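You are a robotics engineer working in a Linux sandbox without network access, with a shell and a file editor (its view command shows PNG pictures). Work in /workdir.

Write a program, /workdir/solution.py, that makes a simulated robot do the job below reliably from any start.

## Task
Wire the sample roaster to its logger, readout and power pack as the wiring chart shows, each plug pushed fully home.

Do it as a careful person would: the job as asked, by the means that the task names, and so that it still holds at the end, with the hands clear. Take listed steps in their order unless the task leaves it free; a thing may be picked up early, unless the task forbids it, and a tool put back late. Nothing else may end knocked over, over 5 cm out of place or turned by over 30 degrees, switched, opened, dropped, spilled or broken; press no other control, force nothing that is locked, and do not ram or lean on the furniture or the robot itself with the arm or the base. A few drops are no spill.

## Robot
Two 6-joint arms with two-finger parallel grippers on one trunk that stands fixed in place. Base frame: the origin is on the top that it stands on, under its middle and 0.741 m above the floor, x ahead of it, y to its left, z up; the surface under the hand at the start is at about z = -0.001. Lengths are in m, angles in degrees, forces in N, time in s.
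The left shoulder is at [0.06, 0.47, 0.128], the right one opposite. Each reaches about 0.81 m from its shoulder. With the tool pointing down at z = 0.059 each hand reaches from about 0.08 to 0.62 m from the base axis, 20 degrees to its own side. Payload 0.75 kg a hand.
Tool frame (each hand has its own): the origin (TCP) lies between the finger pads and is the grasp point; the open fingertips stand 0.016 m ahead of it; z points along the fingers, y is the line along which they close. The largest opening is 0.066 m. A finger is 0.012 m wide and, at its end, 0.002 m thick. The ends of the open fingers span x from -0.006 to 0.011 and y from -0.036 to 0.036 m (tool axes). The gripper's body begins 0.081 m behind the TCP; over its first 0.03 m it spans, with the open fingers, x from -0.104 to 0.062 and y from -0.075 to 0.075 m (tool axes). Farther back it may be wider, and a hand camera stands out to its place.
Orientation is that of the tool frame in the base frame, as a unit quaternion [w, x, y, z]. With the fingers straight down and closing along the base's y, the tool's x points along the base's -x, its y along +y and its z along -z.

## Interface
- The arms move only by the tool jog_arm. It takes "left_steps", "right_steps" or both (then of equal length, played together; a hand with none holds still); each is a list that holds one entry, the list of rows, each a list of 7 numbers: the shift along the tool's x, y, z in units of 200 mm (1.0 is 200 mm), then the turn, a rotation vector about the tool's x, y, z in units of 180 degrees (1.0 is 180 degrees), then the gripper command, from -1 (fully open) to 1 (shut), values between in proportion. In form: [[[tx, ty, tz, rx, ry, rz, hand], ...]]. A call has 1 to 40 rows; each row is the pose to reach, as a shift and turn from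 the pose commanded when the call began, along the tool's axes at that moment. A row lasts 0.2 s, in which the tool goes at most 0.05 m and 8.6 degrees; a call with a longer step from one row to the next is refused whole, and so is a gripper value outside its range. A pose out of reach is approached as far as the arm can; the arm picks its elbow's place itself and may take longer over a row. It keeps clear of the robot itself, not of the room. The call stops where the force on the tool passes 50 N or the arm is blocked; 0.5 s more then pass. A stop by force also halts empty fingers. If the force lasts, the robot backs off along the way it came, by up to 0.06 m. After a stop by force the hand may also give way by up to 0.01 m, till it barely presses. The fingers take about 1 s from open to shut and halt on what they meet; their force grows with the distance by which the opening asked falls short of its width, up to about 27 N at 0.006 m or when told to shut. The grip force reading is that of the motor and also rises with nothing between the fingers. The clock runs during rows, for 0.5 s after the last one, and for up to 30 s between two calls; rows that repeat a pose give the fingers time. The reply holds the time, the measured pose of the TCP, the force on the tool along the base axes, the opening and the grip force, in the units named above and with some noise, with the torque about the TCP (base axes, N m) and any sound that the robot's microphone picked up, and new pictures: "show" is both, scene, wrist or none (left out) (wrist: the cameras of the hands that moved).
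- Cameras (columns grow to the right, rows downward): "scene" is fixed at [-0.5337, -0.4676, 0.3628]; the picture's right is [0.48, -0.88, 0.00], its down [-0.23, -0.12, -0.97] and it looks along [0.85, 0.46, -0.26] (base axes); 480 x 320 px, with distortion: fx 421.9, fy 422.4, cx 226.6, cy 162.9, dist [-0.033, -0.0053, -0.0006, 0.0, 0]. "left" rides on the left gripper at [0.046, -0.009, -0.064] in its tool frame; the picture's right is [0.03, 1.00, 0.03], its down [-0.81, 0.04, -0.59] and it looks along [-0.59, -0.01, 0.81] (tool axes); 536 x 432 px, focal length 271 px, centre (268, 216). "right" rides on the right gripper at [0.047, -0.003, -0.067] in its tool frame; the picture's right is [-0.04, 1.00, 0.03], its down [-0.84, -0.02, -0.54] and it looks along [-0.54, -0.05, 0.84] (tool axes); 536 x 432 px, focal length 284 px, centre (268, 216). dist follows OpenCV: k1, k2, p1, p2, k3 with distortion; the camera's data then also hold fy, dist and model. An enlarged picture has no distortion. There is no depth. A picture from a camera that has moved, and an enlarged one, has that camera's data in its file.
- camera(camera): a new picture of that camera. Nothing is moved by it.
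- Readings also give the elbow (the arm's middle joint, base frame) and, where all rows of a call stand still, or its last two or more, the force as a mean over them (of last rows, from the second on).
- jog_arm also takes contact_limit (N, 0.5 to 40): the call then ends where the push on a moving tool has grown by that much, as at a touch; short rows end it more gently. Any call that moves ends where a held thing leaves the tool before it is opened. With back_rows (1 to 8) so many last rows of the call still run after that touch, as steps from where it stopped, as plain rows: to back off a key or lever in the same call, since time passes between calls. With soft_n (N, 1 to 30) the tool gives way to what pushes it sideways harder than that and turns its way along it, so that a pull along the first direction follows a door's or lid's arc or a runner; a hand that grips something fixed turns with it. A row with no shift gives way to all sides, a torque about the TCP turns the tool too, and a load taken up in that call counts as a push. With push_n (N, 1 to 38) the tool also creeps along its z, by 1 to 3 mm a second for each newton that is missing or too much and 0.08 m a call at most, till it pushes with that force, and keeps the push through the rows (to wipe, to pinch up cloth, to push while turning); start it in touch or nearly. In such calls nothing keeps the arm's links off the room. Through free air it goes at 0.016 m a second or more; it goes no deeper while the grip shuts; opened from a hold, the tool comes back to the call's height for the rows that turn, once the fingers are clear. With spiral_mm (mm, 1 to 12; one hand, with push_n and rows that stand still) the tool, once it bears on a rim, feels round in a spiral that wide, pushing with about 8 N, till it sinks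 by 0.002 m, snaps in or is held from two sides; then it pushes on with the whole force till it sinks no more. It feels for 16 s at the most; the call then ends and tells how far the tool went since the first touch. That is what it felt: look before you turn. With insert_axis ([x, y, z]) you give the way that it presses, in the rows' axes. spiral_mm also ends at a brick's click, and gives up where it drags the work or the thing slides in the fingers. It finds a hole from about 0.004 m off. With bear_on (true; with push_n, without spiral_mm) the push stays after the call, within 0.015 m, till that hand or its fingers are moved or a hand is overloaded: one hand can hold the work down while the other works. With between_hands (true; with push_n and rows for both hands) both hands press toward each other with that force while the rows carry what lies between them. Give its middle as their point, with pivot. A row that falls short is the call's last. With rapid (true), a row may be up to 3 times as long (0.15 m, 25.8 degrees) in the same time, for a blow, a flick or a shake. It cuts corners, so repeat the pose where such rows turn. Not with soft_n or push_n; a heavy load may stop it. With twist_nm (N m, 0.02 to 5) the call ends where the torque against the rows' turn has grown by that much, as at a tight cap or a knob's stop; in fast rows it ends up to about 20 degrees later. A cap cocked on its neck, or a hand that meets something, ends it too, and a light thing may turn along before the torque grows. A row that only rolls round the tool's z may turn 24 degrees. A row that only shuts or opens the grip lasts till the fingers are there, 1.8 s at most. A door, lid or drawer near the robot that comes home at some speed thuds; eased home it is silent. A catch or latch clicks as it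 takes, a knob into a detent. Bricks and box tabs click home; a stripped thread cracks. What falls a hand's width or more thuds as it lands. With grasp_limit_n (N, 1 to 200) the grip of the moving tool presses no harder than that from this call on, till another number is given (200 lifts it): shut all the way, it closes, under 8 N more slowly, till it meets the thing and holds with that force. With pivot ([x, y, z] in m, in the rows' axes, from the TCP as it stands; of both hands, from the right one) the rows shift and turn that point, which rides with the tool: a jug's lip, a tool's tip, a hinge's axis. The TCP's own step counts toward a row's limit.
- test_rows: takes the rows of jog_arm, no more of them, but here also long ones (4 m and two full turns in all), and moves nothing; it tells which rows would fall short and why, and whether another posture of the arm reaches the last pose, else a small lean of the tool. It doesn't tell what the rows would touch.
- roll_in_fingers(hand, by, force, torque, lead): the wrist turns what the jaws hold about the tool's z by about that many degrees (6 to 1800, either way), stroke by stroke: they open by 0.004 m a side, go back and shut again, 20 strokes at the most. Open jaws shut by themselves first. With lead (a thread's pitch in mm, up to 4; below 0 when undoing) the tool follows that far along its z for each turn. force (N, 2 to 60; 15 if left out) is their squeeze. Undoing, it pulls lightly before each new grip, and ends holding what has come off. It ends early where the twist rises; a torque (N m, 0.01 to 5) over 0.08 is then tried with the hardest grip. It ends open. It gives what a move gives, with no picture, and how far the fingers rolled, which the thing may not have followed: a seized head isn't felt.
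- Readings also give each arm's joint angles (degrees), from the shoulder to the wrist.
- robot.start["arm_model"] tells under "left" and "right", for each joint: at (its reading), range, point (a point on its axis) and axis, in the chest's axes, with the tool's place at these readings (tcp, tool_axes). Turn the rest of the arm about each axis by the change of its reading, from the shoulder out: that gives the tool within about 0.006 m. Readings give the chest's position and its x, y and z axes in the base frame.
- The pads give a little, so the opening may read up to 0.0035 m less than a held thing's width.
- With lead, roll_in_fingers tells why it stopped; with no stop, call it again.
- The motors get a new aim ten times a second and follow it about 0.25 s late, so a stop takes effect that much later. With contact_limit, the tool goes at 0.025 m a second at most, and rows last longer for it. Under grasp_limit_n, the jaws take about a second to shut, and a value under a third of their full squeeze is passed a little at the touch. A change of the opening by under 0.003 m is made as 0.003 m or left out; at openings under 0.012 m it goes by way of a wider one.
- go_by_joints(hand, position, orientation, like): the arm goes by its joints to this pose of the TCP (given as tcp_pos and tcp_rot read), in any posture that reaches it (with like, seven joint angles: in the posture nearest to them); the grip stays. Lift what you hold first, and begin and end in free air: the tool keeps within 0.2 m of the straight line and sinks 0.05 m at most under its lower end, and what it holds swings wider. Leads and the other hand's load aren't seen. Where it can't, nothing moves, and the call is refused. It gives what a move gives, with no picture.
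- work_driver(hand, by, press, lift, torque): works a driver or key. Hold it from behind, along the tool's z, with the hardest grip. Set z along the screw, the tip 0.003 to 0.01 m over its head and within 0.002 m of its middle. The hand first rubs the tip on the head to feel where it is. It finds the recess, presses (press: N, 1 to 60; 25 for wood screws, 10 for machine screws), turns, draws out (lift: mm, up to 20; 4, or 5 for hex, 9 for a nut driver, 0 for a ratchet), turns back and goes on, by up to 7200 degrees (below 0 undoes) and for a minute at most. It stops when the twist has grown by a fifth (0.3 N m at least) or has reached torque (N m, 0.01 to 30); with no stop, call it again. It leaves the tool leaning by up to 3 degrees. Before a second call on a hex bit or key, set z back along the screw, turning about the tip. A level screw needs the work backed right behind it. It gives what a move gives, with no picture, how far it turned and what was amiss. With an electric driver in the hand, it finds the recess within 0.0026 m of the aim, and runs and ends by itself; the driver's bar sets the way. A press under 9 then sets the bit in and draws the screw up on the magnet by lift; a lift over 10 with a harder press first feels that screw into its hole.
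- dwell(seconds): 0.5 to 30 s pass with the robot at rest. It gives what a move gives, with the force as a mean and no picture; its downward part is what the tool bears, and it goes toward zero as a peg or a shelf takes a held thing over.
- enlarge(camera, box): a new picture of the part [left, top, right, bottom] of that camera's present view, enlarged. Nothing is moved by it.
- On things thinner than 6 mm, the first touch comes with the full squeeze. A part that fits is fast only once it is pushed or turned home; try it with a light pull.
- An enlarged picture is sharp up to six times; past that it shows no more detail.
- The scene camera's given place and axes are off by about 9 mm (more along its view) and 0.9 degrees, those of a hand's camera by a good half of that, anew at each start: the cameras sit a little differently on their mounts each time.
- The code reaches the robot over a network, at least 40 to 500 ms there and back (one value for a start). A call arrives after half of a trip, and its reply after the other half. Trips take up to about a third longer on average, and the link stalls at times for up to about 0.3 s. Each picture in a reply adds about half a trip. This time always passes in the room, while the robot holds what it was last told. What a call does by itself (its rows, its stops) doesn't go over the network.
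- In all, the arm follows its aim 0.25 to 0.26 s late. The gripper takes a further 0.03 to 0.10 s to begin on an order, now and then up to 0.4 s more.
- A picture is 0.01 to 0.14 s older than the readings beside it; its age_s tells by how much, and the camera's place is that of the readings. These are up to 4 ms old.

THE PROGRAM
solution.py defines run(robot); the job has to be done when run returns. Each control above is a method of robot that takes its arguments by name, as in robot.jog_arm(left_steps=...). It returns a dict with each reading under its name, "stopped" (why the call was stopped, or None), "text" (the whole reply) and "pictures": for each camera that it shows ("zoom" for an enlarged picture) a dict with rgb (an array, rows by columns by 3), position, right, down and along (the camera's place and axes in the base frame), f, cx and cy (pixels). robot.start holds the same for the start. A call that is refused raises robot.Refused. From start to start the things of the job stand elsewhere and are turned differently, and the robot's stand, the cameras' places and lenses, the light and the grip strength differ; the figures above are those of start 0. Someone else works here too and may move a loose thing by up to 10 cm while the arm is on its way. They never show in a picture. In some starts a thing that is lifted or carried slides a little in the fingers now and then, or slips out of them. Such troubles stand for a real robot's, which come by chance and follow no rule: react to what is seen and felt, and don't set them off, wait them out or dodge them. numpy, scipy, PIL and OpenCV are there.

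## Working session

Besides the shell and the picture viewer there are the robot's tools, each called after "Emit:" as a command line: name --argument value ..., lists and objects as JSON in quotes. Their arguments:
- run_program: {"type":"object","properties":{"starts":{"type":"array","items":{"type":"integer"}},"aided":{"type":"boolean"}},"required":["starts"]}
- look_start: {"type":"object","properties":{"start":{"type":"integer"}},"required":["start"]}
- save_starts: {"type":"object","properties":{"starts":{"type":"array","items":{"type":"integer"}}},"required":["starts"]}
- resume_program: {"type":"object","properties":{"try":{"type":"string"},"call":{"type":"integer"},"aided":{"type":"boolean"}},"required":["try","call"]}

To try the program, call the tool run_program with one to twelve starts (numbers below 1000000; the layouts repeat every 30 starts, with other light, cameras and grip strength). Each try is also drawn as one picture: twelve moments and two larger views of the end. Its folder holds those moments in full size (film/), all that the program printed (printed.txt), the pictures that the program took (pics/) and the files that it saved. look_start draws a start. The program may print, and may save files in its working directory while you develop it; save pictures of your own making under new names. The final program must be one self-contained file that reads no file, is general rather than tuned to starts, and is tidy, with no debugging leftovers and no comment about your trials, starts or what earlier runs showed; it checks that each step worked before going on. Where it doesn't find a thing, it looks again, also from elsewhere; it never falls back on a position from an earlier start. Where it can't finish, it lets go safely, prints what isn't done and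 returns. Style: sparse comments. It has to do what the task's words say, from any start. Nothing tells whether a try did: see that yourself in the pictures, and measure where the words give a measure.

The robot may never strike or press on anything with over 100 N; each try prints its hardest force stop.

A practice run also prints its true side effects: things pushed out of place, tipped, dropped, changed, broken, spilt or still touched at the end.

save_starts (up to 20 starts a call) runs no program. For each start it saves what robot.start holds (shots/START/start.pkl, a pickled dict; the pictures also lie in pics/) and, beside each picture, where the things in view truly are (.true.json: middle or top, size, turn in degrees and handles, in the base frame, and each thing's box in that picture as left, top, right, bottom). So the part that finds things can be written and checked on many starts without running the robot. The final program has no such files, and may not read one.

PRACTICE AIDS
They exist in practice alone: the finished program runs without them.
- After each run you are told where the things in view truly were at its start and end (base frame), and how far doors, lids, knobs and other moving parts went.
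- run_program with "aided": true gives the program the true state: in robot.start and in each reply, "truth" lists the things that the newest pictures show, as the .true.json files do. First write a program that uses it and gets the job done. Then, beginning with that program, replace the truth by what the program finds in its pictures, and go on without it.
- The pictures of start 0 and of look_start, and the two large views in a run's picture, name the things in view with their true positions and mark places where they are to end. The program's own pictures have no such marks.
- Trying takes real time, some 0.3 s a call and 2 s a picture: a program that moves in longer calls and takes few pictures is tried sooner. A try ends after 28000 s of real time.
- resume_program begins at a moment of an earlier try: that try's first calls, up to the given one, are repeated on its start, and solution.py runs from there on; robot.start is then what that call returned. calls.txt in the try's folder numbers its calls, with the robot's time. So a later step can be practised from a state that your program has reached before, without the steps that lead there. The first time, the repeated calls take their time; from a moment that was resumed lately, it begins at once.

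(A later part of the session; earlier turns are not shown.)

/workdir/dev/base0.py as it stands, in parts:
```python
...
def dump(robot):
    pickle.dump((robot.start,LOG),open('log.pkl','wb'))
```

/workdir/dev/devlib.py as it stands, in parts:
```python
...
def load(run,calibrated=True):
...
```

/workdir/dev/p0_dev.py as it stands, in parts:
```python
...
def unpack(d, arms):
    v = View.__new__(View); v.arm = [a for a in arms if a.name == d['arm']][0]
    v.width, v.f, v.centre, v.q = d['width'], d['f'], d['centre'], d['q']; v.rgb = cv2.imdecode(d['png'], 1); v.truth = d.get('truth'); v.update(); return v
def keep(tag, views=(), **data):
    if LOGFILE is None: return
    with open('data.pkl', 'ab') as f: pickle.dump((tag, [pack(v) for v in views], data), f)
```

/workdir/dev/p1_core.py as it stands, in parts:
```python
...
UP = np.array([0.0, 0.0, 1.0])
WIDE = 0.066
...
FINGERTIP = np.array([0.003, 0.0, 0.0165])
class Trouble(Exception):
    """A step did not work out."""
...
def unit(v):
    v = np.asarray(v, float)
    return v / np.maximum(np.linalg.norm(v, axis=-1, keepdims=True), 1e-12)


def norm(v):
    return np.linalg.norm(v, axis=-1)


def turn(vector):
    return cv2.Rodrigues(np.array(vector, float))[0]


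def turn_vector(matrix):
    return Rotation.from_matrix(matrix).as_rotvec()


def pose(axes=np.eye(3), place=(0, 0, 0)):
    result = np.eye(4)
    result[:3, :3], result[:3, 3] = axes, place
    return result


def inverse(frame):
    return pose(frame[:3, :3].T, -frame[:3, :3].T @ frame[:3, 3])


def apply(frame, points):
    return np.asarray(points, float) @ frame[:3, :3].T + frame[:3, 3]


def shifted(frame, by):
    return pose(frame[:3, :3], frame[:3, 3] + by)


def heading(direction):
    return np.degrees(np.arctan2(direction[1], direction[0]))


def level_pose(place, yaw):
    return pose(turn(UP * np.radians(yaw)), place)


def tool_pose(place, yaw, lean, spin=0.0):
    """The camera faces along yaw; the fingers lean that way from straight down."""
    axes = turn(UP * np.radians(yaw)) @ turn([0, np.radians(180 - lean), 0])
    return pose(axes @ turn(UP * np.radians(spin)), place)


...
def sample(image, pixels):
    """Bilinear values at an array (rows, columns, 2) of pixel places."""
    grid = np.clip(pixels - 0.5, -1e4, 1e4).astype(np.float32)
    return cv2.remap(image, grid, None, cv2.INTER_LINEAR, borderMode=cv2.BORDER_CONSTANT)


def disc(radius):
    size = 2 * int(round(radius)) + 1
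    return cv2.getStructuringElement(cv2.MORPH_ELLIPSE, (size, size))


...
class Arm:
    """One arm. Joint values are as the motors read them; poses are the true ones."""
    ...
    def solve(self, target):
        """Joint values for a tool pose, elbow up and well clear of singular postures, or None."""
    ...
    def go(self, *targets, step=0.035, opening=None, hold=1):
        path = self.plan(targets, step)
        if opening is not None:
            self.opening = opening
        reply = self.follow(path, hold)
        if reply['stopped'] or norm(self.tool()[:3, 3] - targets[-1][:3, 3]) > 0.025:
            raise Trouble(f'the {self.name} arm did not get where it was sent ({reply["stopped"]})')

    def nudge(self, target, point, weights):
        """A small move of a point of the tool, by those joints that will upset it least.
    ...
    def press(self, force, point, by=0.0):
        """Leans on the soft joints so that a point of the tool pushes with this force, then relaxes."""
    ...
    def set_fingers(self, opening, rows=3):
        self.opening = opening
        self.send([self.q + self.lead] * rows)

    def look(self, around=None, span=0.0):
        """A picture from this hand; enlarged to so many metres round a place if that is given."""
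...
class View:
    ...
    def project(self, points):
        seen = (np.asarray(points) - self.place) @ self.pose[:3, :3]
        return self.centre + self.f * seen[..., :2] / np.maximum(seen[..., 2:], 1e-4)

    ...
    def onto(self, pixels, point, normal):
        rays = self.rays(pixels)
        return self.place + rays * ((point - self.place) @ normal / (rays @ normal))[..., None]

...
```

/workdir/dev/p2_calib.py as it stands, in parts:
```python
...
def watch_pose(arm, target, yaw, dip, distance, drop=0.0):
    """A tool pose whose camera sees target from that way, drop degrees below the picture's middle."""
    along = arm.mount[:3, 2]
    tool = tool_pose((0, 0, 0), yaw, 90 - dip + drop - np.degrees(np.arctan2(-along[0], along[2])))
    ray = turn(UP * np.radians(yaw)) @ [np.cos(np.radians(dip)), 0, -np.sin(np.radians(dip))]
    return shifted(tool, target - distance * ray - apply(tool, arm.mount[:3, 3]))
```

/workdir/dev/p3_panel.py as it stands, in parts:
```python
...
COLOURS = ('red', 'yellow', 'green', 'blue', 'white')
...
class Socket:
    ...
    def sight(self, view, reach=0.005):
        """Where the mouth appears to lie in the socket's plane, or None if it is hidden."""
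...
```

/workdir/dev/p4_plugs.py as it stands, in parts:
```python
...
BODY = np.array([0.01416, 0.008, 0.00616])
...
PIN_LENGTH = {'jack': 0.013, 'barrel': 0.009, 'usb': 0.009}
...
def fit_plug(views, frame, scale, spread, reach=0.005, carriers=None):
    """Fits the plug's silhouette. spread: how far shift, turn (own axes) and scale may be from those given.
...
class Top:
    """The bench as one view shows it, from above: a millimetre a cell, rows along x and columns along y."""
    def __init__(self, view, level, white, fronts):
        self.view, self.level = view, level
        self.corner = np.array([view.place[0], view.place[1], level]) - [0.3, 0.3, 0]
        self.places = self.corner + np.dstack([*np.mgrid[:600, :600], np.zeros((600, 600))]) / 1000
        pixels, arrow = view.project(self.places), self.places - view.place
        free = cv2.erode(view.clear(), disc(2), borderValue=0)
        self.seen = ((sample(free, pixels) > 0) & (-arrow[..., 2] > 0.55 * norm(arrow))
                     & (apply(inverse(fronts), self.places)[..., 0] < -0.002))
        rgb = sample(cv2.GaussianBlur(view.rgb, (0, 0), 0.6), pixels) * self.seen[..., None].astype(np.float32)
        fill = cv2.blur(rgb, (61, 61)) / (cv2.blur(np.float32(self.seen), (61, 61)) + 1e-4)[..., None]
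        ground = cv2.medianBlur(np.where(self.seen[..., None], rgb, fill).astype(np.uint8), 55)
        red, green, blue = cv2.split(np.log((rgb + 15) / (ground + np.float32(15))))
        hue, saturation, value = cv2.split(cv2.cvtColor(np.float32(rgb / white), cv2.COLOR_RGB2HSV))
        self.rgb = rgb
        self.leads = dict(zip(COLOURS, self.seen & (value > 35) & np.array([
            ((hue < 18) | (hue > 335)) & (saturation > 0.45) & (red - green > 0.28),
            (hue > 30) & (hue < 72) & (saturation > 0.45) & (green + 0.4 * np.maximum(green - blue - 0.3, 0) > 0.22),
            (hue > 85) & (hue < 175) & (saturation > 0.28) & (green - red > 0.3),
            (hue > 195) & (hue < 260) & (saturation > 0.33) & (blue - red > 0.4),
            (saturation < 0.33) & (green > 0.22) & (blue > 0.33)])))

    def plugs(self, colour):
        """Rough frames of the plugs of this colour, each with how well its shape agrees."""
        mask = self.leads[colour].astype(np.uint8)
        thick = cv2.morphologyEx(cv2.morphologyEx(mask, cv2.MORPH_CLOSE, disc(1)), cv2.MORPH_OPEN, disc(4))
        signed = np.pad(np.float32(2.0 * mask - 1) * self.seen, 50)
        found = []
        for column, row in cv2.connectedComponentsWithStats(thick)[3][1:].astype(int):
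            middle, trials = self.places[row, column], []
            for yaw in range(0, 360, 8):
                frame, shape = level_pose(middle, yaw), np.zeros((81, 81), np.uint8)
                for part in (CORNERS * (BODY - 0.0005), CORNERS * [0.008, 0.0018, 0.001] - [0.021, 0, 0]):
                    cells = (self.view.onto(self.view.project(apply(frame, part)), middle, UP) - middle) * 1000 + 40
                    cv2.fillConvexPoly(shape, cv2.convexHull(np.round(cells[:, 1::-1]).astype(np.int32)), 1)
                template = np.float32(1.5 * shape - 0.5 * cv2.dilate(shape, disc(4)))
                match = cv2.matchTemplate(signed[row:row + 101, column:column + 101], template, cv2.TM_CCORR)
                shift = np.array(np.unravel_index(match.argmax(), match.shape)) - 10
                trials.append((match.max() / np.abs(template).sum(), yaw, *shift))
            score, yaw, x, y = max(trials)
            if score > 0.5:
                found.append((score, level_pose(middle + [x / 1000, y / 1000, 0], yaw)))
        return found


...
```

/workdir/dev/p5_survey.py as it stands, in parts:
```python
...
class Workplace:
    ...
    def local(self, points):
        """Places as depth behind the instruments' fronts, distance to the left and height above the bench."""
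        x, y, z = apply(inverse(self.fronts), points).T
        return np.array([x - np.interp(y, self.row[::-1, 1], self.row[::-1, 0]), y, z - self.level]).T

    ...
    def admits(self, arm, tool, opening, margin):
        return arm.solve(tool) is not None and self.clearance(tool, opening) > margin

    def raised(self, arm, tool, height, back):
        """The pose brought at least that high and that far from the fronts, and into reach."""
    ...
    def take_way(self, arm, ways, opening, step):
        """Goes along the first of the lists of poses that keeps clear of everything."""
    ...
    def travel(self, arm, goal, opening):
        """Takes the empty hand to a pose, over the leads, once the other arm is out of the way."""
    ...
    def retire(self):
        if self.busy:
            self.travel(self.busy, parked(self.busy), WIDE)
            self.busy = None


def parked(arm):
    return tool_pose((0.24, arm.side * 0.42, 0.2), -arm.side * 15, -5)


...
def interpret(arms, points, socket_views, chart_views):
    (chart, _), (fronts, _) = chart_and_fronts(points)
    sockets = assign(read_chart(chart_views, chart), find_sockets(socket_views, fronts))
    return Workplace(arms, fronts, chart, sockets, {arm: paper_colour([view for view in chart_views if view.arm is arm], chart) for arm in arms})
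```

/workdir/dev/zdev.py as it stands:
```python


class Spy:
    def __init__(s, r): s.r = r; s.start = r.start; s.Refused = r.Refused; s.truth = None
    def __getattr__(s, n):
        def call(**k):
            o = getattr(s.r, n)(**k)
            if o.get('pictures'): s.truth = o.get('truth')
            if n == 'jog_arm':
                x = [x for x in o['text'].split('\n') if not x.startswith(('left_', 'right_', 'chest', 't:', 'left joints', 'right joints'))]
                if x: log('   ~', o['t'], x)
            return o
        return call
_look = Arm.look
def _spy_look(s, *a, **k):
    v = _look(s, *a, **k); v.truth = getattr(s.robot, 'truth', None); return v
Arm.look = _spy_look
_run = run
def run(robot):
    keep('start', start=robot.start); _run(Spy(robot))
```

```bash
cd /workdir && python3 - <<'E'
s=open('/workdir/dev/p4_plugs.py').read()
s=s.replace("np.array([view.place[0], view.place[1], level]) - [0.3, 0.3, 0]","np.r_[np.round(view.place[:2] - 0.3, 3), level]")
s=s.replace('''        self.seen = ((sample(free, pixels) > 0) & (-arrow[..., 2] > 0.55 * norm(arrow))
                     & (apply(inverse(fronts), self.places)[..., 0] < -0.002))
''','''        in_view = np.uint8((sample(free, pixels) > 0) & (-arrow[..., 2] > 0.55 * norm(arrow)))
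        self.room = cv2.distanceTransform(np.pad(in_view, 1), cv2.DIST_L2, 3)[1:-1, 1:-1] / 1000
        self.seen = (in_view > 0) & (apply(inverse(fronts), self.places)[..., 0] < -0.002)
''')
s=s.replace('''    def plugs(self, colour):''','''    def shows(self, places, margin):
        cells = np.clip(np.round((places - self.corner)[..., :2] * 1000).astype(int), 0, 599)
        return self.room[cells[..., 0], cells[..., 1]] > margin

    def plugs(self, colour):''')
s=s.replace('''        signed = np.pad(''','''        bulky = cv2.dilate(cv2.erode(mask, disc(12)), disc(16))
        signed = np.pad(''')
s=s.replace('''            if score > 0.5:
''','''            if score > 0.45 and not bulky[row, column]:
''')
open('/workdir/dev/p4_plugs.py','w').write(s)
E
cat > dev/p6_bench.py <<'E'


# ---------------------------------------------------------------- what lies on the bench

def rolled(frame, angle):
    return frame @ pose(turn([angle, 0, 0]))


def roll_of(frame):
    return np.arctan2(frame[2, 1], frame[2, 2])


class Plug:
    def __init__(self, colour, frame):
        self.colour, self.frame = colour, frame

    @property
    def place(self):
        return self.frame[:3, 3]

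    @property
    def on_edge(self):
        return abs(self.frame[2, 1]) > abs(self.frame[2, 2])

    def upright(self):
        """The frame for gripping: y across the two sides that stand steepest, and not far from level."""
        roll = roll_of(self.frame)
        return rolled(self.frame, np.clip((roll + np.pi / 4) % (np.pi / 2) - np.pi / 4, -0.25, 0.25) - roll)


class Bench:
    """The loose plugs, and a map of the leads' colours with a millimetre a cell, as last seen."""

    CORNER = np.array([-0.6, -1.0])

    def __init__(self, work, views):
        self.work, self.plugs, self.mistakes, self.scales = work, [], [], []
        self.marks = np.zeros((1800, 2000), np.uint8)
        self.last_seen = {}
        for view in views:
            self.note(view)

    @property
    def scale(self):
        return np.median(self.scales or [1.015])

    def marks_at(self, places):
        cells = np.round((places[..., :2] - self.CORNER) * 1000).astype(int)
        return self.marks[cells[..., 0], cells[..., 1]]

    def loose(self, colour):
        return [plug for plug in self.plugs if plug.colour == colour]

    def note(self, view):
        work = self.work
        top = Top(view, work.level + BODY[2], work.white[view.arm], work.fronts)
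        row, column = np.round((top.corner[:2] - self.CORNER) * 1000).astype(int)
        marks = self.marks[row:row + 600, column:column + 600]
        marks[top.seen] = 0
        self.plugs = [plug for plug in self.plugs if not top.shows(plug.place, 0.022)]
        seated = [(socket.colour, top.view.onto(view.project(socket.place - BODY[0] * work.ahead), top.corner, UP))
                  for socket in work.sockets if socket.filled]
        for number, colour in enumerate(COLOURS):
            marks[top.leads[colour]] = number + 1
            for _, frame in sorted(top.plugs(colour), key=lambda found: -found[0]):
                known = seated + self.mistakes + [(plug.colour, plug.place) for plug in self.plugs]
                if top.shows(frame[:3, 3], 0.014) and all(other != colour or norm(place - frame[:3, 3]) > 0.016
                                                          for other, place in known):
                    self.plugs.append(Plug(colour, frame))
                    self.last_seen[colour] = frame[:3, 3]
        keep('top', [view], plugs=[(p.colour, p.frame) for p in self.plugs])
        return top

    def look_down(self, place, arm, aside=0):
        """Looks at a place on the bench from above, with this arm if it can."""
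        work = self.work
        for arm in sorted(work.arms, key=lambda other: other is not arm):
            for dip, distance, turned in itertools.product((72, 62), (0.23, 0.19), (aside, -25, 25, -55, -90)):
                tool = watch_pose(arm, place, work.yaw + turned * arm.side, dip, distance, 12)
                if work.admits(arm, tool, WIDE, 0.02):
                    work.travel(arm, tool, WIDE)
                    return self.note(arm.look())
        return None

    def search(self, wanted):
        """Looks over the bench until as many plugs of each colour are known as are wanted."""
        work = self.work
        x, y = np.mgrid[-0.02:-0.6:-0.06, -0.8:0.8:0.06].reshape(2, -1)
        places = apply(work.fronts, np.c_[x, y, np.full(len(x), work.level + BODY[2])])
        places = places[(places[:, 0] > -0.04) & (np.abs(places[:, 1]) < np.where(places[:, 0] < 0.17, 0.37, 0.58))]
        while len(places):
            missing = [colour for colour in wanted if len(self.loose(colour)) < wanted[colour]]
            if not missing:
                return
            known = [plug.place for plug in self.loose(missing[0])]
            guess = self.last_seen.get(missing[0], [0.25, 0, 0])
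            lead = np.argwhere(self.marks[::3, ::3] == COLOURS.index(missing[0]) + 1) * 0.003 + self.CORNER
            cost = np.abs(norm(places - known[0]) - 0.38) if known else norm(places - guess)
            if len(lead):
                cost += norm(places[:, None, :2] - lead).min(1)
            place = places[cost.argmin()]
            log('search', missing, place)
            nearer = work.arms[0 if place[1] > 0 else 1]
            top = self.look_down(place, work.busy if work.busy and abs(place[1]) < 0.1 else nearer)
            places = places[norm(places - place) > 0]
            if top:
                places = places[~top.shows(places, 0.04)]

    def inspect(self, plug, arm, aside):
        """Looks closely at where the plug was last seen, and returns it as it lies now."""
        for _ in range(2):
            top = self.look_down(plug.place, arm, aside)
            near = [other for other in self.loose(plug.colour) if norm(other.place - plug.place) < 0.15]
            if not top or not near:
                self.plugs = [other for other in self.plugs if other is not plug]
                raise Trouble(f'the {plug.colour} plug is no longer where it was')
            before, plug = plug, min(near, key=lambda other: norm(other.place - plug.place))
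            if norm(plug.place - before.place) < 0.05 and top.shows(plug.place, 0.03):
                break
        view, fits = top.view.arm.look(plug.place, 0.08), []
        spread = np.array([0.004, 0.004, 0.0015, 0.1, 0.1, 0.12, 0.003 if self.scales else 0.025])
        for flip, roll in itertools.product((0, np.pi), (0, np.pi / 2)):
            start = rolled(plug.frame @ pose(turn(UP * flip), UP * 0.002 * (roll > 0)), roll)
            frame, _, share = fit_plug([view], start, self.scale, spread[[0, 2, 1, 3, 4, 5, 6]] if roll else spread)
            fits.append((share - 0.03 * (flip > 0) - 0.06 * (roll > 0), frame))
        share, frame = max(fits, key=lambda fit: fit[0])
        log('inspect', plug.colour, frame[:3, 3], round(heading(frame[:3, 0])), np.round([f[0] for f in fits], 2), 'd', round(self.work.local(frame[:3, 3])[0], 3))
        keep('inspect', [view], plug=frame, scale=self.scale, first=plug.frame)
        if share < 0.45:
            self.plugs.remove(plug)
            self.mistakes.append((plug.colour, plug.place))
            raise Trouble(f'what looked like a {plug.colour} plug is none')
        plug.frame = frame
        return plug
E
cat > dev/p7_job.py <<'E'


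# ---------------------------------------------------------------- the job

STRADDLE = 0.025
# Where to try next, round the seen middle of a mouth, when the pin does not find it.
FEELING = np.array([[0, 0], [0, 0], [0, -0.8], [0, 0.8], [0.9, 0], [-0.9, 0], [0, -1.7], [0, 1.7]]) / 1000


def grip_pose(lean, shift, reverse=False):
    """The tool in the frame of the plug that it holds."""
    tool = tool_pose((0, 0, 0), 180 * reverse, lean)
    return shifted(tool, [shift, 0, 0.0008] - apply(tool, FINGERTIP))


class Wiring:
    def __init__(self, work, bench):
        self.work, self.bench = work, bench
        self.held = None
        self.tried = []
        self.setbacks = {socket: 0 for socket in work.sockets}

    # ------------------------------------------------------------ planning

    def empty_sockets(self, colour):
        return [socket for socket in self.work.sockets if socket.colour == colour and not socket.filled]

    def tip(self, socket):
        return np.array([(BODY[0] + PIN_LENGTH[socket.kind]) * self.bench.scale, 0, 0])

    def aim(self, socket, held, depth, aside=(0, 0)):
        """The tool's pose with the tip of the held plug that deep in the socket."""
        roll = np.arctan2(-held[1, 2], held[1, 1])
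        held = rolled(held, -np.pi * np.round(roll / np.pi) if socket.kind == 'usb' else -roll)
        return socket.frame @ pose(place=[depth, *aside] - self.tip(socket)) @ inverse(held)

    def can_seat(self, arm, held, socket, margin):
        far, home = self.aim(socket, held, -0.022), self.aim(socket, held, PIN_LENGTH[socket.kind] + margin)
        return (abs(home[2, 1]) < 0.3 and -0.1 < home[:3, 2] @ self.work.ahead < 0.75
                and arm.solve(far) is not None and self.work.admits(arm, home, STRADDLE, 0.001))

    def arm_for(self, socket):
        return max(self.work.arms, key=lambda arm: sum(
            self.can_seat(arm, inverse(grip_pose(lean, -0.004)), socket, 0.003) for lean in range(10, 45, 5)))

    def next_pair(self):
        """The plug nearest to the instruments first, unless its socket hangs over another plug."""
        pairs = []
        for plug in self.bench.plugs:
            sockets = self.empty_sockets(plug.colour)
            if not sockets:
                continue
            x, y, _ = self.work.local(plug.place)
            others = [self.work.local(other.place) for other in self.bench.plugs if other is not plug]
            mates = [self.work.local(other.place)[1] for other in self.bench.loose(plug.colour) if other is not plug]
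            socket = sockets[0 if (y > np.mean(mates) if mates else plug.frame[1, 0] > 0) else -1]
            below = sum(other[0] > -0.09 and abs(other[1] - self.work.local(socket.place)[1]) < 0.05 for other in others)
            pairs.append((-x + 0.1 * below + 0.04 * self.setbacks[socket], plug, socket))
        if not pairs:
            self.bench.mistakes = []
            raise Trouble('no plug is found for the sockets that are left')
        return min(pairs, key=lambda pair: pair[0])[1:]

    def cover(self, plug, rear, front, inner, outer):
        """How much of two strips along the plug is taken up by other leads."""
        x, y = np.mgrid[rear:front:0.001, inner:outer:0.001].reshape(2, -1)
        marks = self.bench.marks_at(apply(plug.upright(), np.c_[np.r_[x, x], np.r_[y, -y], np.zeros(2 * len(x))]))
        return np.mean((marks > 0) & (marks != COLOURS.index(plug.colour) + 1))

    def choose_grip(self, plug, socket):
        """The best arm and grip, by preference one that also suits the socket; None if there is none."""
        tried = [choice for colour, place, choice in self.tried
                 if colour == plug.colour and norm(place - plug.place) < 0.015]
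        options = []
        for shift in (0, -0.004, 0.003, -0.008, 0.008):
            hindrance = (6 * self.cover(plug, shift - 0.008, shift + 0.007, 0, 0.007)
                         + 1.2 * self.cover(plug, shift - 0.008, shift + 0.007, 0.008, 0.016))
            for arm, lean, reverse in itertools.product(self.work.arms, (30, 25, 35, 20, 40, 15, 10, 0, -15), (0, 1)):
                tool = plug.upright() @ grip_pose(lean, shift, reverse)
                if (tool[2, 0] < -0.72 or arm.solve(shifted(tool, 0.04 * UP)) is None
                        or not self.work.admits(arm, tool, STRADDLE, 0.003)):
                    continue
                direct = not reverse and self.can_seat(arm, inverse(tool) @ plug.frame, socket, 0.003)
                again = sum((arm is other[0]) * (0.3 + 0.3 * (abs(lean - other[1]) < 8)) + 0.3 * (shift == other[2])
                            for other in tried)
                options.append((hindrance + abs(lean - 29) / 80 + abs(shift) * 25 + (not direct) + 0.2 * reverse + again,
                                (arm, lean, shift, reverse)))
        cost, choice = min(options, key=lambda option: option[0], default=(np.inf, None))
        log('grip', round(cost, 2), choice and (choice[0].name, *choice[1:]))
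        if cost > 2.6:
            self.tried = [entry for entry in self.tried if entry[0] != plug.colour]
            return None
        self.tried.append((plug.colour, plug.place, choice))
        return choice[0], grip_pose(*choice[1:])

    # ------------------------------------------------------------ handling

    def take(self, plug, arm, grip):
        bench, views = self.bench, []
        for height in (0.04, 0.014):
            hover = shifted(plug.upright() @ grip, height * UP)
            if views:
                arm.go(hover, step=0.01, opening=STRADDLE)
            else:
                self.work.travel(arm, hover, 0.032)
            views.append(arm.look(plug.place, 0.07))
            spread = np.array([0.003, 0.003, 0.002, 0.1, 0.1, 0.06, 0.003 if len(bench.scales) > 2 else 0.03])
            frame, scale, share = fit_plug(views, plug.frame, bench.scale, spread)
            log('  hover', ((frame - plug.frame)[:3, 3] * 1000).round(1), frame[2, :3].round(2), round(scale, 3), round(share, 2), 'z', round((frame[2, 3] - self.work.level) * 1000, 1))
            keep('hover', views[-1:], plug=frame, scale=scale, first=plug.frame)
            if share < 0.5 or not self.work.admits(arm, Plug(plug.colour, frame).upright() @ grip, STRADDLE, 0.0005):
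                raise Trouble(f'the {plug.colour} plug does not lie as it seemed to')
            plug.frame = frame
        if share > 0.85:
            bench.scales.append(scale)
        tool, axes = plug.upright() @ grip, plug.upright()[:3, :3].T
        self.settle(arm, shifted(tool, 0.012 * UP), axes * [[0.4], [0.7], [0.25]])
        arm.go(tool, step=0.005)
        miss = self.settle(arm, tool, axes * [[0.4], [0.6], [1]])
        if miss > 0.003:
            raise Trouble(f'the fingers do not get down beside the {plug.colour} plug')
        arm.set_fingers(0)
        spare = arm.width - 2 * BODY[2 if plug.on_edge else 1] * bench.scale
        log('  shut', round(miss * 1000, 1), round(spare * 1000, 1))
        if not -0.0036 < spare < 0.0007:
            raise Trouble(f'the fingers do not hold the {plug.colour} plug alone')
        self.held = inverse(arm.tool()) @ plug.frame
        if self.cover(plug, 0, 0.03, 0, 0.008) > 0.02 or self.work.local(apply(plug.frame, [0.03, 0, 0]))[0] > -0.01:
            drawn = shifted(tool, 0.003 * UP - 0.03 * unit(plug.frame[:3, 0] * [1, 1, 0]))
            if self.work.admits(arm, drawn, arm.width, 0.002):
                arm.go(drawn, step=0.01)
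        bench.plugs.remove(plug)

    def settle(self, arm, target, weights):
        for count in range(5):
            miss = norm(weights @ (apply(target, FINGERTIP) - apply(arm.tool(), FINGERTIP)))
            if miss < 0.0012 or count == 4:
                log('    settle', count, round(miss * 1000, 1))
                return miss
            arm.nudge(target, FINGERTIP, weights)

    def see_held(self, arm):
        """Measures how the plug sits in the fingers."""
        if arm.width < 0.008:
            raise Trouble('the plug has slipped out')
        view, fits = arm.look(apply(arm.tool() @ self.held, [0.005, 0, 0]), 0.058), []
        for shift, pitch in ((0, 0), (0, 0.35), (0, -0.35), (-0.006, 0), (0.006, 0)):
            start = pose(turn([0, pitch, 0]), FINGERTIP) @ shifted(self.held, shift * self.held[:3, 0] - FINGERTIP)
            fits.append(fit_plug([view], start, self.bench.scale, np.array([0.003, 0.002, 0.003, 0.06, 0.15, 0.1, 1e-4]),
                                 0.004, [view.tool]))
            if fits[-1][2] > 0.85:
                break
        held, _, share = max(fits, key=lambda fit: fit[2])
        log('  held', (held[:3, 3] * 1000).round(1), np.degrees(turn_vector(self.held[:3, :3].T @ held[:3, :3])).round(1), round(share, 2), len(fits))
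        keep('held', [view], plug=view.tool @ held, scale=self.bench.scale, first=view.tool @ self.held)
        if share < 0.55:
            raise Trouble('the plug does not sit well in the fingers')
        self.held = held
        return view

    def carry(self, arm, goal, back):
        """Turns the plug early on its way, so that the slack of its lead goes away from the instruments."""
        work, start, ways = self.work, arm.tool(), []
        for height, away in ((0.075, back), (0.085, 0.15)):
            first, last = work.raised(arm, start, height, away), work.raised(arm, goal, height, away)
            turned = work.raised(arm, pose(goal[:3, :3], (0.7 * first + 0.3 * last)[:3, 3]), height, away)
            ways += [[work.raised(arm, start, 0.045, -1), first, *middle, last, work.raised(arm, goal, height, -1), goal]
                     for middle in ([turned], [])]
        work.take_way(arm, ways, arm.width, 0.025)

    def let_go(self, arm):
        self.held = None
        arm.set_fingers(STRADDLE, 2)
        tool = arm.tool()
        ways = [[self.work.raised(arm, shifted(tool, 0.04 * way), 0, -1)] for way in (unit(UP - tool[:3, 2]), UP)]
        self.work.take_way(arm, ways, STRADDLE, 0.015)

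    def lay_down(self, arm, colour, socket):
        """Lays the held plug on a free spot from where it can be taken to its socket."""
        work, bench = self.work, self.bench
        now = arm.tool() @ self.held
        roll = np.arctan2(-self.held[1, 2], self.held[1, 1])
        square = rolled(self.held, -roll)
        square = rolled(square, np.pi * (square[2, 2] > 0))
        tip_over = socket.kind == 'usb' and abs(np.sin(roll)) > 0.7
        anchors = [other.place for other in work.sockets if other.colour == colour and other.filled]
        patch = np.c_[np.mgrid[-0.025:0.035:0.002, -0.025:0.025:0.002].reshape(2, -1).T, np.zeros(30 * 25)]
        spots, yaw = [], (heading(now[:3, 0]) - work.yaw + 180) % 360 - 180
        for x, y, part in itertools.product(np.arange(-0.08, -0.3, -0.025), np.arange(-0.24, 0.25, 0.03), (1, 0.6, 0.3, 0)):
            place = apply(work.fronts, [x, work.local(now[:3, 3])[1] + y, work.level + BODY[2] * bench.scale])
            spot = level_pose(place, work.yaw + part * yaw)
            if all(norm(place - anchor) < max(0.24, norm(now[:3, 3] - anchor) - 0.04) for anchor in anchors):
                spots.append((norm(place - now[:3, 3]) + 0.5 * norm(place - socket.place) + abs(part * yaw) / 2500
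                              + 2 * np.mean(~np.isin(bench.marks_at(apply(spot, patch)), (0, COLOURS.index(colour) + 1))), spot))
        grips = [(taker, grip_pose(lean, -0.002)) for taker in work.arms for lean in (15, 25, 30, 35)
                 if self.can_seat(taker, inverse(grip_pose(lean, -0.002)), socket, 0.003)]
        for _, spot in sorted(spots, key=lambda entry: entry[0]):
            for tilt in (0.8, -0.8) if tip_over else (0,):
                tool = shifted(rolled(spot, tilt), (0.014 if tilt else 0.002) * UP) @ inverse(square)
                if work.admits(arm, tool, STRADDLE, 0.01) and any(
                        all(work.admits(taker, shifted(spot @ level_pose((0, 0, 0), swing) @ grip, lift * UP), STRADDLE, 0.008)
                            for swing, lift in ((20, 0.05), (-20, 0.05), (0, 0))) for taker, grip in grips):
                    log('lay down', spot[:3, 3], round(heading(spot[:3, 0])))
                    self.carry(arm, tool, 0.07)
                    self.let_go(arm)
                    bench.plugs.append(Plug(colour, spot))
                    return
        raise Trouble(f'there is no free spot for the {colour} plug')

    def rake(self, plug):
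        """Draws a plug that cannot be gripped away from the instruments, with the heels of the fingertips."""
        work, heel = self.work, np.array([0.008, 0, 0.0165])
        top = plug.place[2] + BODY[1 if plug.on_edge else 2] * self.bench.scale
        arms = sorted(work.arms, key=lambda arm: norm(arm.points[0] - plug.place))
        for beyond, aside, arm, lean in itertools.product(np.arange(0.018, -0.008, -0.002), (0, -20, 20), arms, (24, 30, 18)):
            tool = tool_pose((0, 0, 0), work.yaw + aside * arm.side, lean)
            place = np.r_[(plug.place + beyond * work.ahead)[:2], top - (0.007 if beyond > 0.011 else 0.0035)]
            tool = shifted(tool, place - apply(tool, heel))
            over, end = shifted(tool, 0.016 * UP), shifted(tool, -(0.05 + max(beyond - 0.01, 0)) * work.ahead)
            if all(work.admits(arm, each, 0.012, 0.002) for each in (tool, over, end)):
                log('rake', round(beyond, 3), aside, arm.name, lean)
                work.travel(arm, shifted(over, 0.015 * UP - 0.012 * work.ahead), 0.012)
                arm.go(over, step=0.008)
                self.settle(arm, over, work.fronts[:3, :3].T * [[1], [0.4], [0.4]])
                arm.go(tool, step=0.004)
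                log('  down', (work.fronts[:3, :3].T @ (arm.tool() - tool)[:3, 3] * 1000).round(1))
                arm.go(end, step=0.008)
                log('  end', (work.fronts[:3, :3].T @ (arm.tool() - end)[:3, 3] * 1000).round(1))
                arm.go(work.raised(arm, end, 0.06, -1), step=0.015)
                plug.frame = shifted(plug.frame, -0.02 * work.ahead)
                return
        raise Trouble(f'no hand can get at the {plug.colour} plug')

    def insert(self, arm, socket):
        axes, pin = socket.frame[:3, :3].T, PIN_LENGTH[socket.kind] * self.bench.scale

        def where():
            return apply(inverse(socket.frame) @ arm.tool() @ self.held, self.tip(socket))

        self.carry(arm, self.aim(socket, self.held, -0.022, (0, -0.002)), 0.1)
        for count, aside in enumerate(FEELING):
            if count % 3 == 0:
                if count:
                    arm.go(self.aim(socket, self.held, -0.022, (0, -0.002)), step=0.006)
                mouth = socket.sight(self.see_held(arm))
                log('  sight', None if mouth is None else (apply(inverse(socket.frame), mouth) * 1000).round(2))
                if mouth is not None:
                    socket.frame[:3, 3] = mouth
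                if not self.can_seat(arm, self.held, socket, 0.0005):
                    raise Trouble('the plug has slid too far in the fingers')
            tip = apply(self.held, self.tip(socket))
            arm.go(self.aim(socket, self.held, -0.004, aside), step=0.005)
            log('    before', (where() * 1000).round(1))
            for _ in range(5):
                if norm(where()[1:] - aside) < 0.0006 and where()[0] > -0.004:
                    break
                arm.nudge(self.aim(socket, self.held, -0.001, aside), tip, axes * [[0.3], [1], [1]])
                log('    nudge', (where() * 1000).round(1))
            arm.nudge(self.aim(socket, self.held, 0.004, aside), tip, axes)
            log('    advance', (where() * 1000).round(1))
            for force in (5, 18, 28, 36):
                depth, *off = where()
                if norm(off - aside) > 0.0022 or force > 5 and depth < 0.003:
                    break
                reply = arm.press(force * axes[0], tip, np.clip(pin - depth, 0, 0.004))
                log('    press', force, (where() * 1000).round(1))
                if 'snap' in reply['text'] or 'click' in reply['text']:
                    return
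            else:
                return
        raise Trouble(f'the {socket.colour} plug does not go in')

    def seated_gap(self, arm, socket):
        """How far the socket's plug stands off its front, or None if no plug is seen there."""
        scale = self.bench.scale
        view, fits = arm.look(apply(socket.frame, [-0.016, 0, 0]), 0.06), []
        for roll, gap in itertools.product((0, np.pi / 2), (0, 0.005)):
            start = rolled(socket.frame @ pose(place=[-BODY[0] * scale - gap, 0, 0]), roll)
            fits.append(fit_plug([view], start, scale, np.array([0.004, 1e-4, 1e-4, 0.15, 0.01, 0.01, 0.01]), 0.003))
            if fits[-1][2] > 0.85:
                break
        frame, _, share = max(fits, key=lambda fit: fit[2])
        face = apply(frame, [BODY[0] * scale, 0, 0])
        gap = -apply(inverse(socket.frame), view.onto(view.project(face), socket.place, UP))[0]
        log('  gap', socket.colour, round(gap * 1000, 1), round(share, 2), (apply(inverse(socket.frame), face) * 1000).round(1))
        keep('seated', [view], plug=frame, scale=scale)
        return gap if share > 0.5 else None

    # ------------------------------------------------------------ the whole

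    def serve(self, plug, socket):
        """One go at getting this plug into this socket, or at least to a better place."""
        plug = self.bench.inspect(plug, self.arm_for(socket), (0, -25, 25)[self.setbacks[socket] % 3])
        choice = self.choose_grip(plug, socket)
        if choice is None:
            return self.rake(plug)
        arm, grip = choice
        self.take(plug, arm, grip)
        if not self.can_seat(arm, self.held, socket, 0.0005) or grip[0, 0] > 0:
            return self.lay_down(arm, plug.colour, socket)
        self.insert(arm, socket)
        self.let_go(arm)
        gap = self.seated_gap(arm, socket)
        socket.filled = gap is not None

    def recover(self, socket):
        arm = self.work.busy
        if arm is None:
            return
        if self.held is not None:
            self.bench.last_seen[socket.colour] = arm.tool()[:3, 3]
            if arm.width > 0.002:
                arm.go(self.work.raised(arm, arm.tool(), 0, 0.06), step=0.008)
                return self.lay_down(arm, socket.colour, socket)
        if self.work.local(arm.tool()[:3, 3])[2] < 0.07:
            self.let_go(arm)
        self.held = None

    def wire(self):
        for _ in range(30):
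            if all(socket.filled for socket in self.work.sockets):
                break
            socket = None
            try:
                self.bench.search({colour: len(self.empty_sockets(colour)) for colour in COLOURS})
                plug, socket = self.next_pair()
                log('== next', plug.colour, self.work.sockets.index(socket))
                self.serve(plug, socket)
            except Trouble as trouble:
                log('!! trouble', trouble)
                if socket:
                    self.setbacks[socket] += 1
                self.recover(socket)
        log('RESULT', ''.join('+' if s.filled else '-' for s in self.work.sockets))
        for y in (0.12, -0.08, -0.3): self.bench.look_down(self.work.sockets[3].place + y * self.work.fronts[:3, 1] - 0.06 * self.work.ahead, self.work.arms[y < 0])
        self.work.retire()


def run(robot):
    work, views = survey([Arm(robot, name) for name in ('left', 'right')])
    Wiring(work, Bench(work, views)).wire()
E
cat >> dev/zdev.py <<'E'
_survey = survey
def survey(arms):
    import glob, os
    st = arms[0].robot.start
    key = '/workdir/tmp/cache/%.4f_%.4f_%.2f.pkl' % (st['left_tcp_pos'][0], st['right_tcp_pos'][1], st['pictures']['left']['f'])
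    if not os.path.exists(key):
        out = _survey(arms)
        D = {}
        with open('data.pkl', 'rb') as f:
            while f.peek(1):
                t, v, d = pickle.load(f); D[t] = v, d
        try: pickle.dump(D, open(key, 'wb'))
        except OSError as e: log(e)
        return out
    D = pickle.load(open(key, 'rb'))
    for a, (o, m) in zip(arms, D['cal'][1]['cal']): a.offset, a.mount = o, m
    keep('cal', **D['cal'][1])
    V = {k: [unpack(x, arms) for x in D[k][0]] for k in ('far', 'above', 'near', 'reading')}
    for a in arms: a.go(parked(a))
    return interpret(arms, D['cal'][1]['points'], V['near'], V['reading'] + V['far']), V['above']
E
mkdir -p tmp/cache; cat > tmp/mkcache.py <<'E'
import pickle,glob,sys
for fn in glob.glob(sys.argv[1]+'/data.pkl'):
    D={}
    with open(fn,'rb') as f:
        while f.peek(1):
            t,v,d=pickle.load(f)
            if t in('start','far','above','near','reading','cal'): D[t]=v,d
    st=D['start'][1]['start']
    if 'far' in D and '013_start131' not in fn: pickle.dump(D,open('/workdir/tmp/cache/%.4f_%.4f_%.2f.pkl' % (st['left_tcp_pos'][0], st['right_tcp_pos'][1], st['pictures']['left']['f']),'wb'))
E
python3 tmp/mkcache.py 'runs/013*'
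cat > tmp/t.py <<'E'
exec(open('/workdir/dev/devlib.py').read())
for run in sorted(glob.glob('runs/013*'))[:-1]:
    arms,R=load(run); D={t:(v,d) for t,v,d in R}
    log=lambda *a:None
    W=interpret(arms,D['cal'][1]['points'],D['near'][0],D['reading'][0]+D['far'][0])
    t=time.time();B=Bench(W,D['above'][0]);J=Wiring(W,B)
    T={(t['name'],tuple(t['centre'])):t for v in D['far'][0]+D['above'][0]+D['near'][0] for t in v.truth if 'plug' in t['name']}
    print(run[-3:],' '.join('%s%d'%(p.colour[0],1000*min(norm(p.place-t['centre']) for t in T.values() if t['name'].startswith(p.colour))) for p in sorted(B.plugs,key=lambda p:p.colour)),round(time.time()-t,1))
    def rng(a,s):
        l=[l for l in range(5,45,5) if J.can_seat(a,inverse(grip_pose(l,-.004)),s,.003)]; return '%s%d-%d'%(a.name[0],l[0],l[-1]) if l else ''
    print('   ',[rng(arms[0],s)+rng(arms[1],s) for s in W.sockets])
    out=[];t0=time.time()
    for t in T.values():
        p=Plug(t['name'].split()[0],level_pose(t['centre'],t['yaw']+90)); s=J.empty_sockets(p.colour)[0 if p.frame[1,0]>0 else 1]
        log=lambda *a:out.append('%s:%s'%(p.colour[0],a[1]) if a[1]<1 or a[2] is None else '%s:%s %s'%(p.colour[0],a[1],a[2]))
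        J.choose_grip(p,s)
    print('   ',*out,round(time.time()-t0,1))
E
python3 tmp/t.py
```

```text
120 b6 b5 g7 g7 r6 r6 w7 w3 y7 y9 2.0
    ['l25-40', 'l25-40', 'l25-40', 'l10-40r10-40', 'l10-40r10-40', 'l15-40r10-40', 'l30-40r10-40', 'r10-40', 'r10-40', 'r10-20']
    r:0.01 r:0.05 y:1.56 ('right', 0, 0, 1) g:0.01 g:0.01 b:0.16 b:0.34 w:0.01 w:0.11 y:0.01 2.3
121 b6 b4 g6 g4 r6 r2 w6 w3 y5 y3 1.6
    ['l25-40', 'l25-40', 'l25-40', 'l10-40', 'l10-40', 'l10-40r25-40', 'l15-40r10-40', 'l35-40r10-40', 'r10-40', 'r10-40']
    r:0.01 r:0.58 y:1.01 ('right', 30, 0, 0) y:0.01 g:0.01 g:0.01 b:inf b:1.21 ('right', 30, 0, 1) w:0.01 w:0.01 2.4
122 b10 b7 g8 g7 r5 r6 w8 w345 w6 y6 y5 2.0
    ['l25-40', 'l25-40', 'l25-40', 'l10-40r25-40', 'l10-40r10-40', 'l10-40r10-40', 'l20-40r10-40', 'r10-40', 'r10-40', 'r10-40']
    r:0.01 r:0.11 g:0.01 g:0.01 b:0.2 b:0.01 w:0.05 w:inf y:0.01 y:1.01 ('right', 30, 0, 0) 2.3
123 b1 b5 g2 g5 r3 r5 w1 w306 w281 w3 y2 y5 2.2
    ['l25-40', 'l25-40', 'l25-40', 'l10-40', 'l10-40r25-40', 'l15-40r10-40', 'l30-40r10-40', 'r10-40', 'r10-40', 'r10-40']
    r:0.01 y:1.01 ('right', 30, 0, 0) y:0.01 g:0.01 g:0.08 b:0.1 b:0.05 w:0.25 w:0.01 r:0.01 2.8
124 b5 b5 g6 g1 r5 r3 w280 w5 w218 w311 y4 1.9
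    ['l25-40', 'l25-40', 'l25-40', 'l10-40r10-40', 'l25-40r10-40', 'l40-40r10-40', 'r10-40', 'r10-40', 'r10-40', 'r10-20']
    r:1.21 ('left', 30, 0, 1) y:0.01 y:0.14 g:0.01 g:0.01 b:0.01 w:0.01 r:0.25 b:0.01 w:0.11 2.4
125 b6 b2 g6 g5 r7 r1 w8 w4 y6 y3 2.0
    ['l25-40', 'l25-40', 'l25-40', 'l10-40r10-40', 'l15-40r10-40', 'l30-40r10-40', 'r10-40', 'r10-40', 'r10-40', 'r10-35']
    r:0.01 r:0.01 y:0.01 y:0.01 g:1.21 ('left', 30, 0, 1) g:0.01 b:0.37 b:0.01 w:0.01 w:0.01 2.6
126 b2 b3 g4 g6 r3 r6 w2 w3 y3 y5 2.0
    ['l25-40', 'l25-40', 'l25-40', 'l10-40r10-40', 'l25-40r10-40', 'l40-40r10-40', 'r10-40', 'r10-40', 'r10-40', 'r10-25']
    r:0.01 r:0.01 y:0.01 y:1.56 ('right', 0, 0, 1) g:0.01 g:0.01 b:inf b:inf w:0.01 w:0.05 2.3
127 b1 b1 g1 g4 r1 r4 w2 w256 w5 y1 y3 2.0
    ['l25-40', 'l25-40', 'l25-40', 'l10-40r10-40', 'l10-40r10-40', 'l20-40r10-40', 'l35-40r10-40', 'r10-40', 'r10-40', 'r10-30']
    r:0.01 r:0.01 y:0.01 y:0.01 g:0.01 g:1.01 ('right', 30, 0, 0) b:inf w:0.01 w:0.01 b:inf 2.7
128 b6 b7 g9 g5 r9 r3 w243 w6 w4 y7 y3 2.0
    ['l25-40', 'l25-40', 'l25-40', 'l15-40r20-40', 'l30-40r10-40', 'r10-40', 'r10-40', 'r10-40', 'r10-40', 'r10-30']
    r:0.01 r:1.24 ('right', 30, 0, 1) y:0.01 y:0.11 g:1.21 ('left', 30, 0, 1) g:0.04 b:0.01 b:1.25 ('right', 25, 0, 1) w:0.01 w:0.34 2.1
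129 b7 b8 g8 g8 r9 r6 w9 w8 w199 w182 y9 y6 1.9
    ['l25-40', 'l25-40', 'l25-40', 'l10-40r10-40', 'l10-40r10-40', 'l15-40r10-40', 'l30-40r10-40', 'r10-40', 'r10-40', 'r10-40']
    r:0.01 r:0.14 y:1.01 ('right', 30, 0, 0) y:1.38 ('right', 15, 0, 1) g:1.29 ('left', 30, 0.003, 1) g:0.01 b:0.21 b:inf w:0.01 w:0.01 2.3
130 b4 b4 g1 g6 r4 r6 w3 w298 w371 w3 y1 1.8
    ['l25-40', 'l25-40', 'l25-40', 'l10-40r20-40', 'l20-40r10-40', 'l30-40r10-40', 'r10-40', 'r10-40', 'r10-40', 'r10-40']
    r:0.01 r:0.08 y:0.01 y:1.44 ('right', 10, 0, 1) g:0.01 g:inf b:0.09 b:0.01 w:0.08 w:0.01 2.5
```

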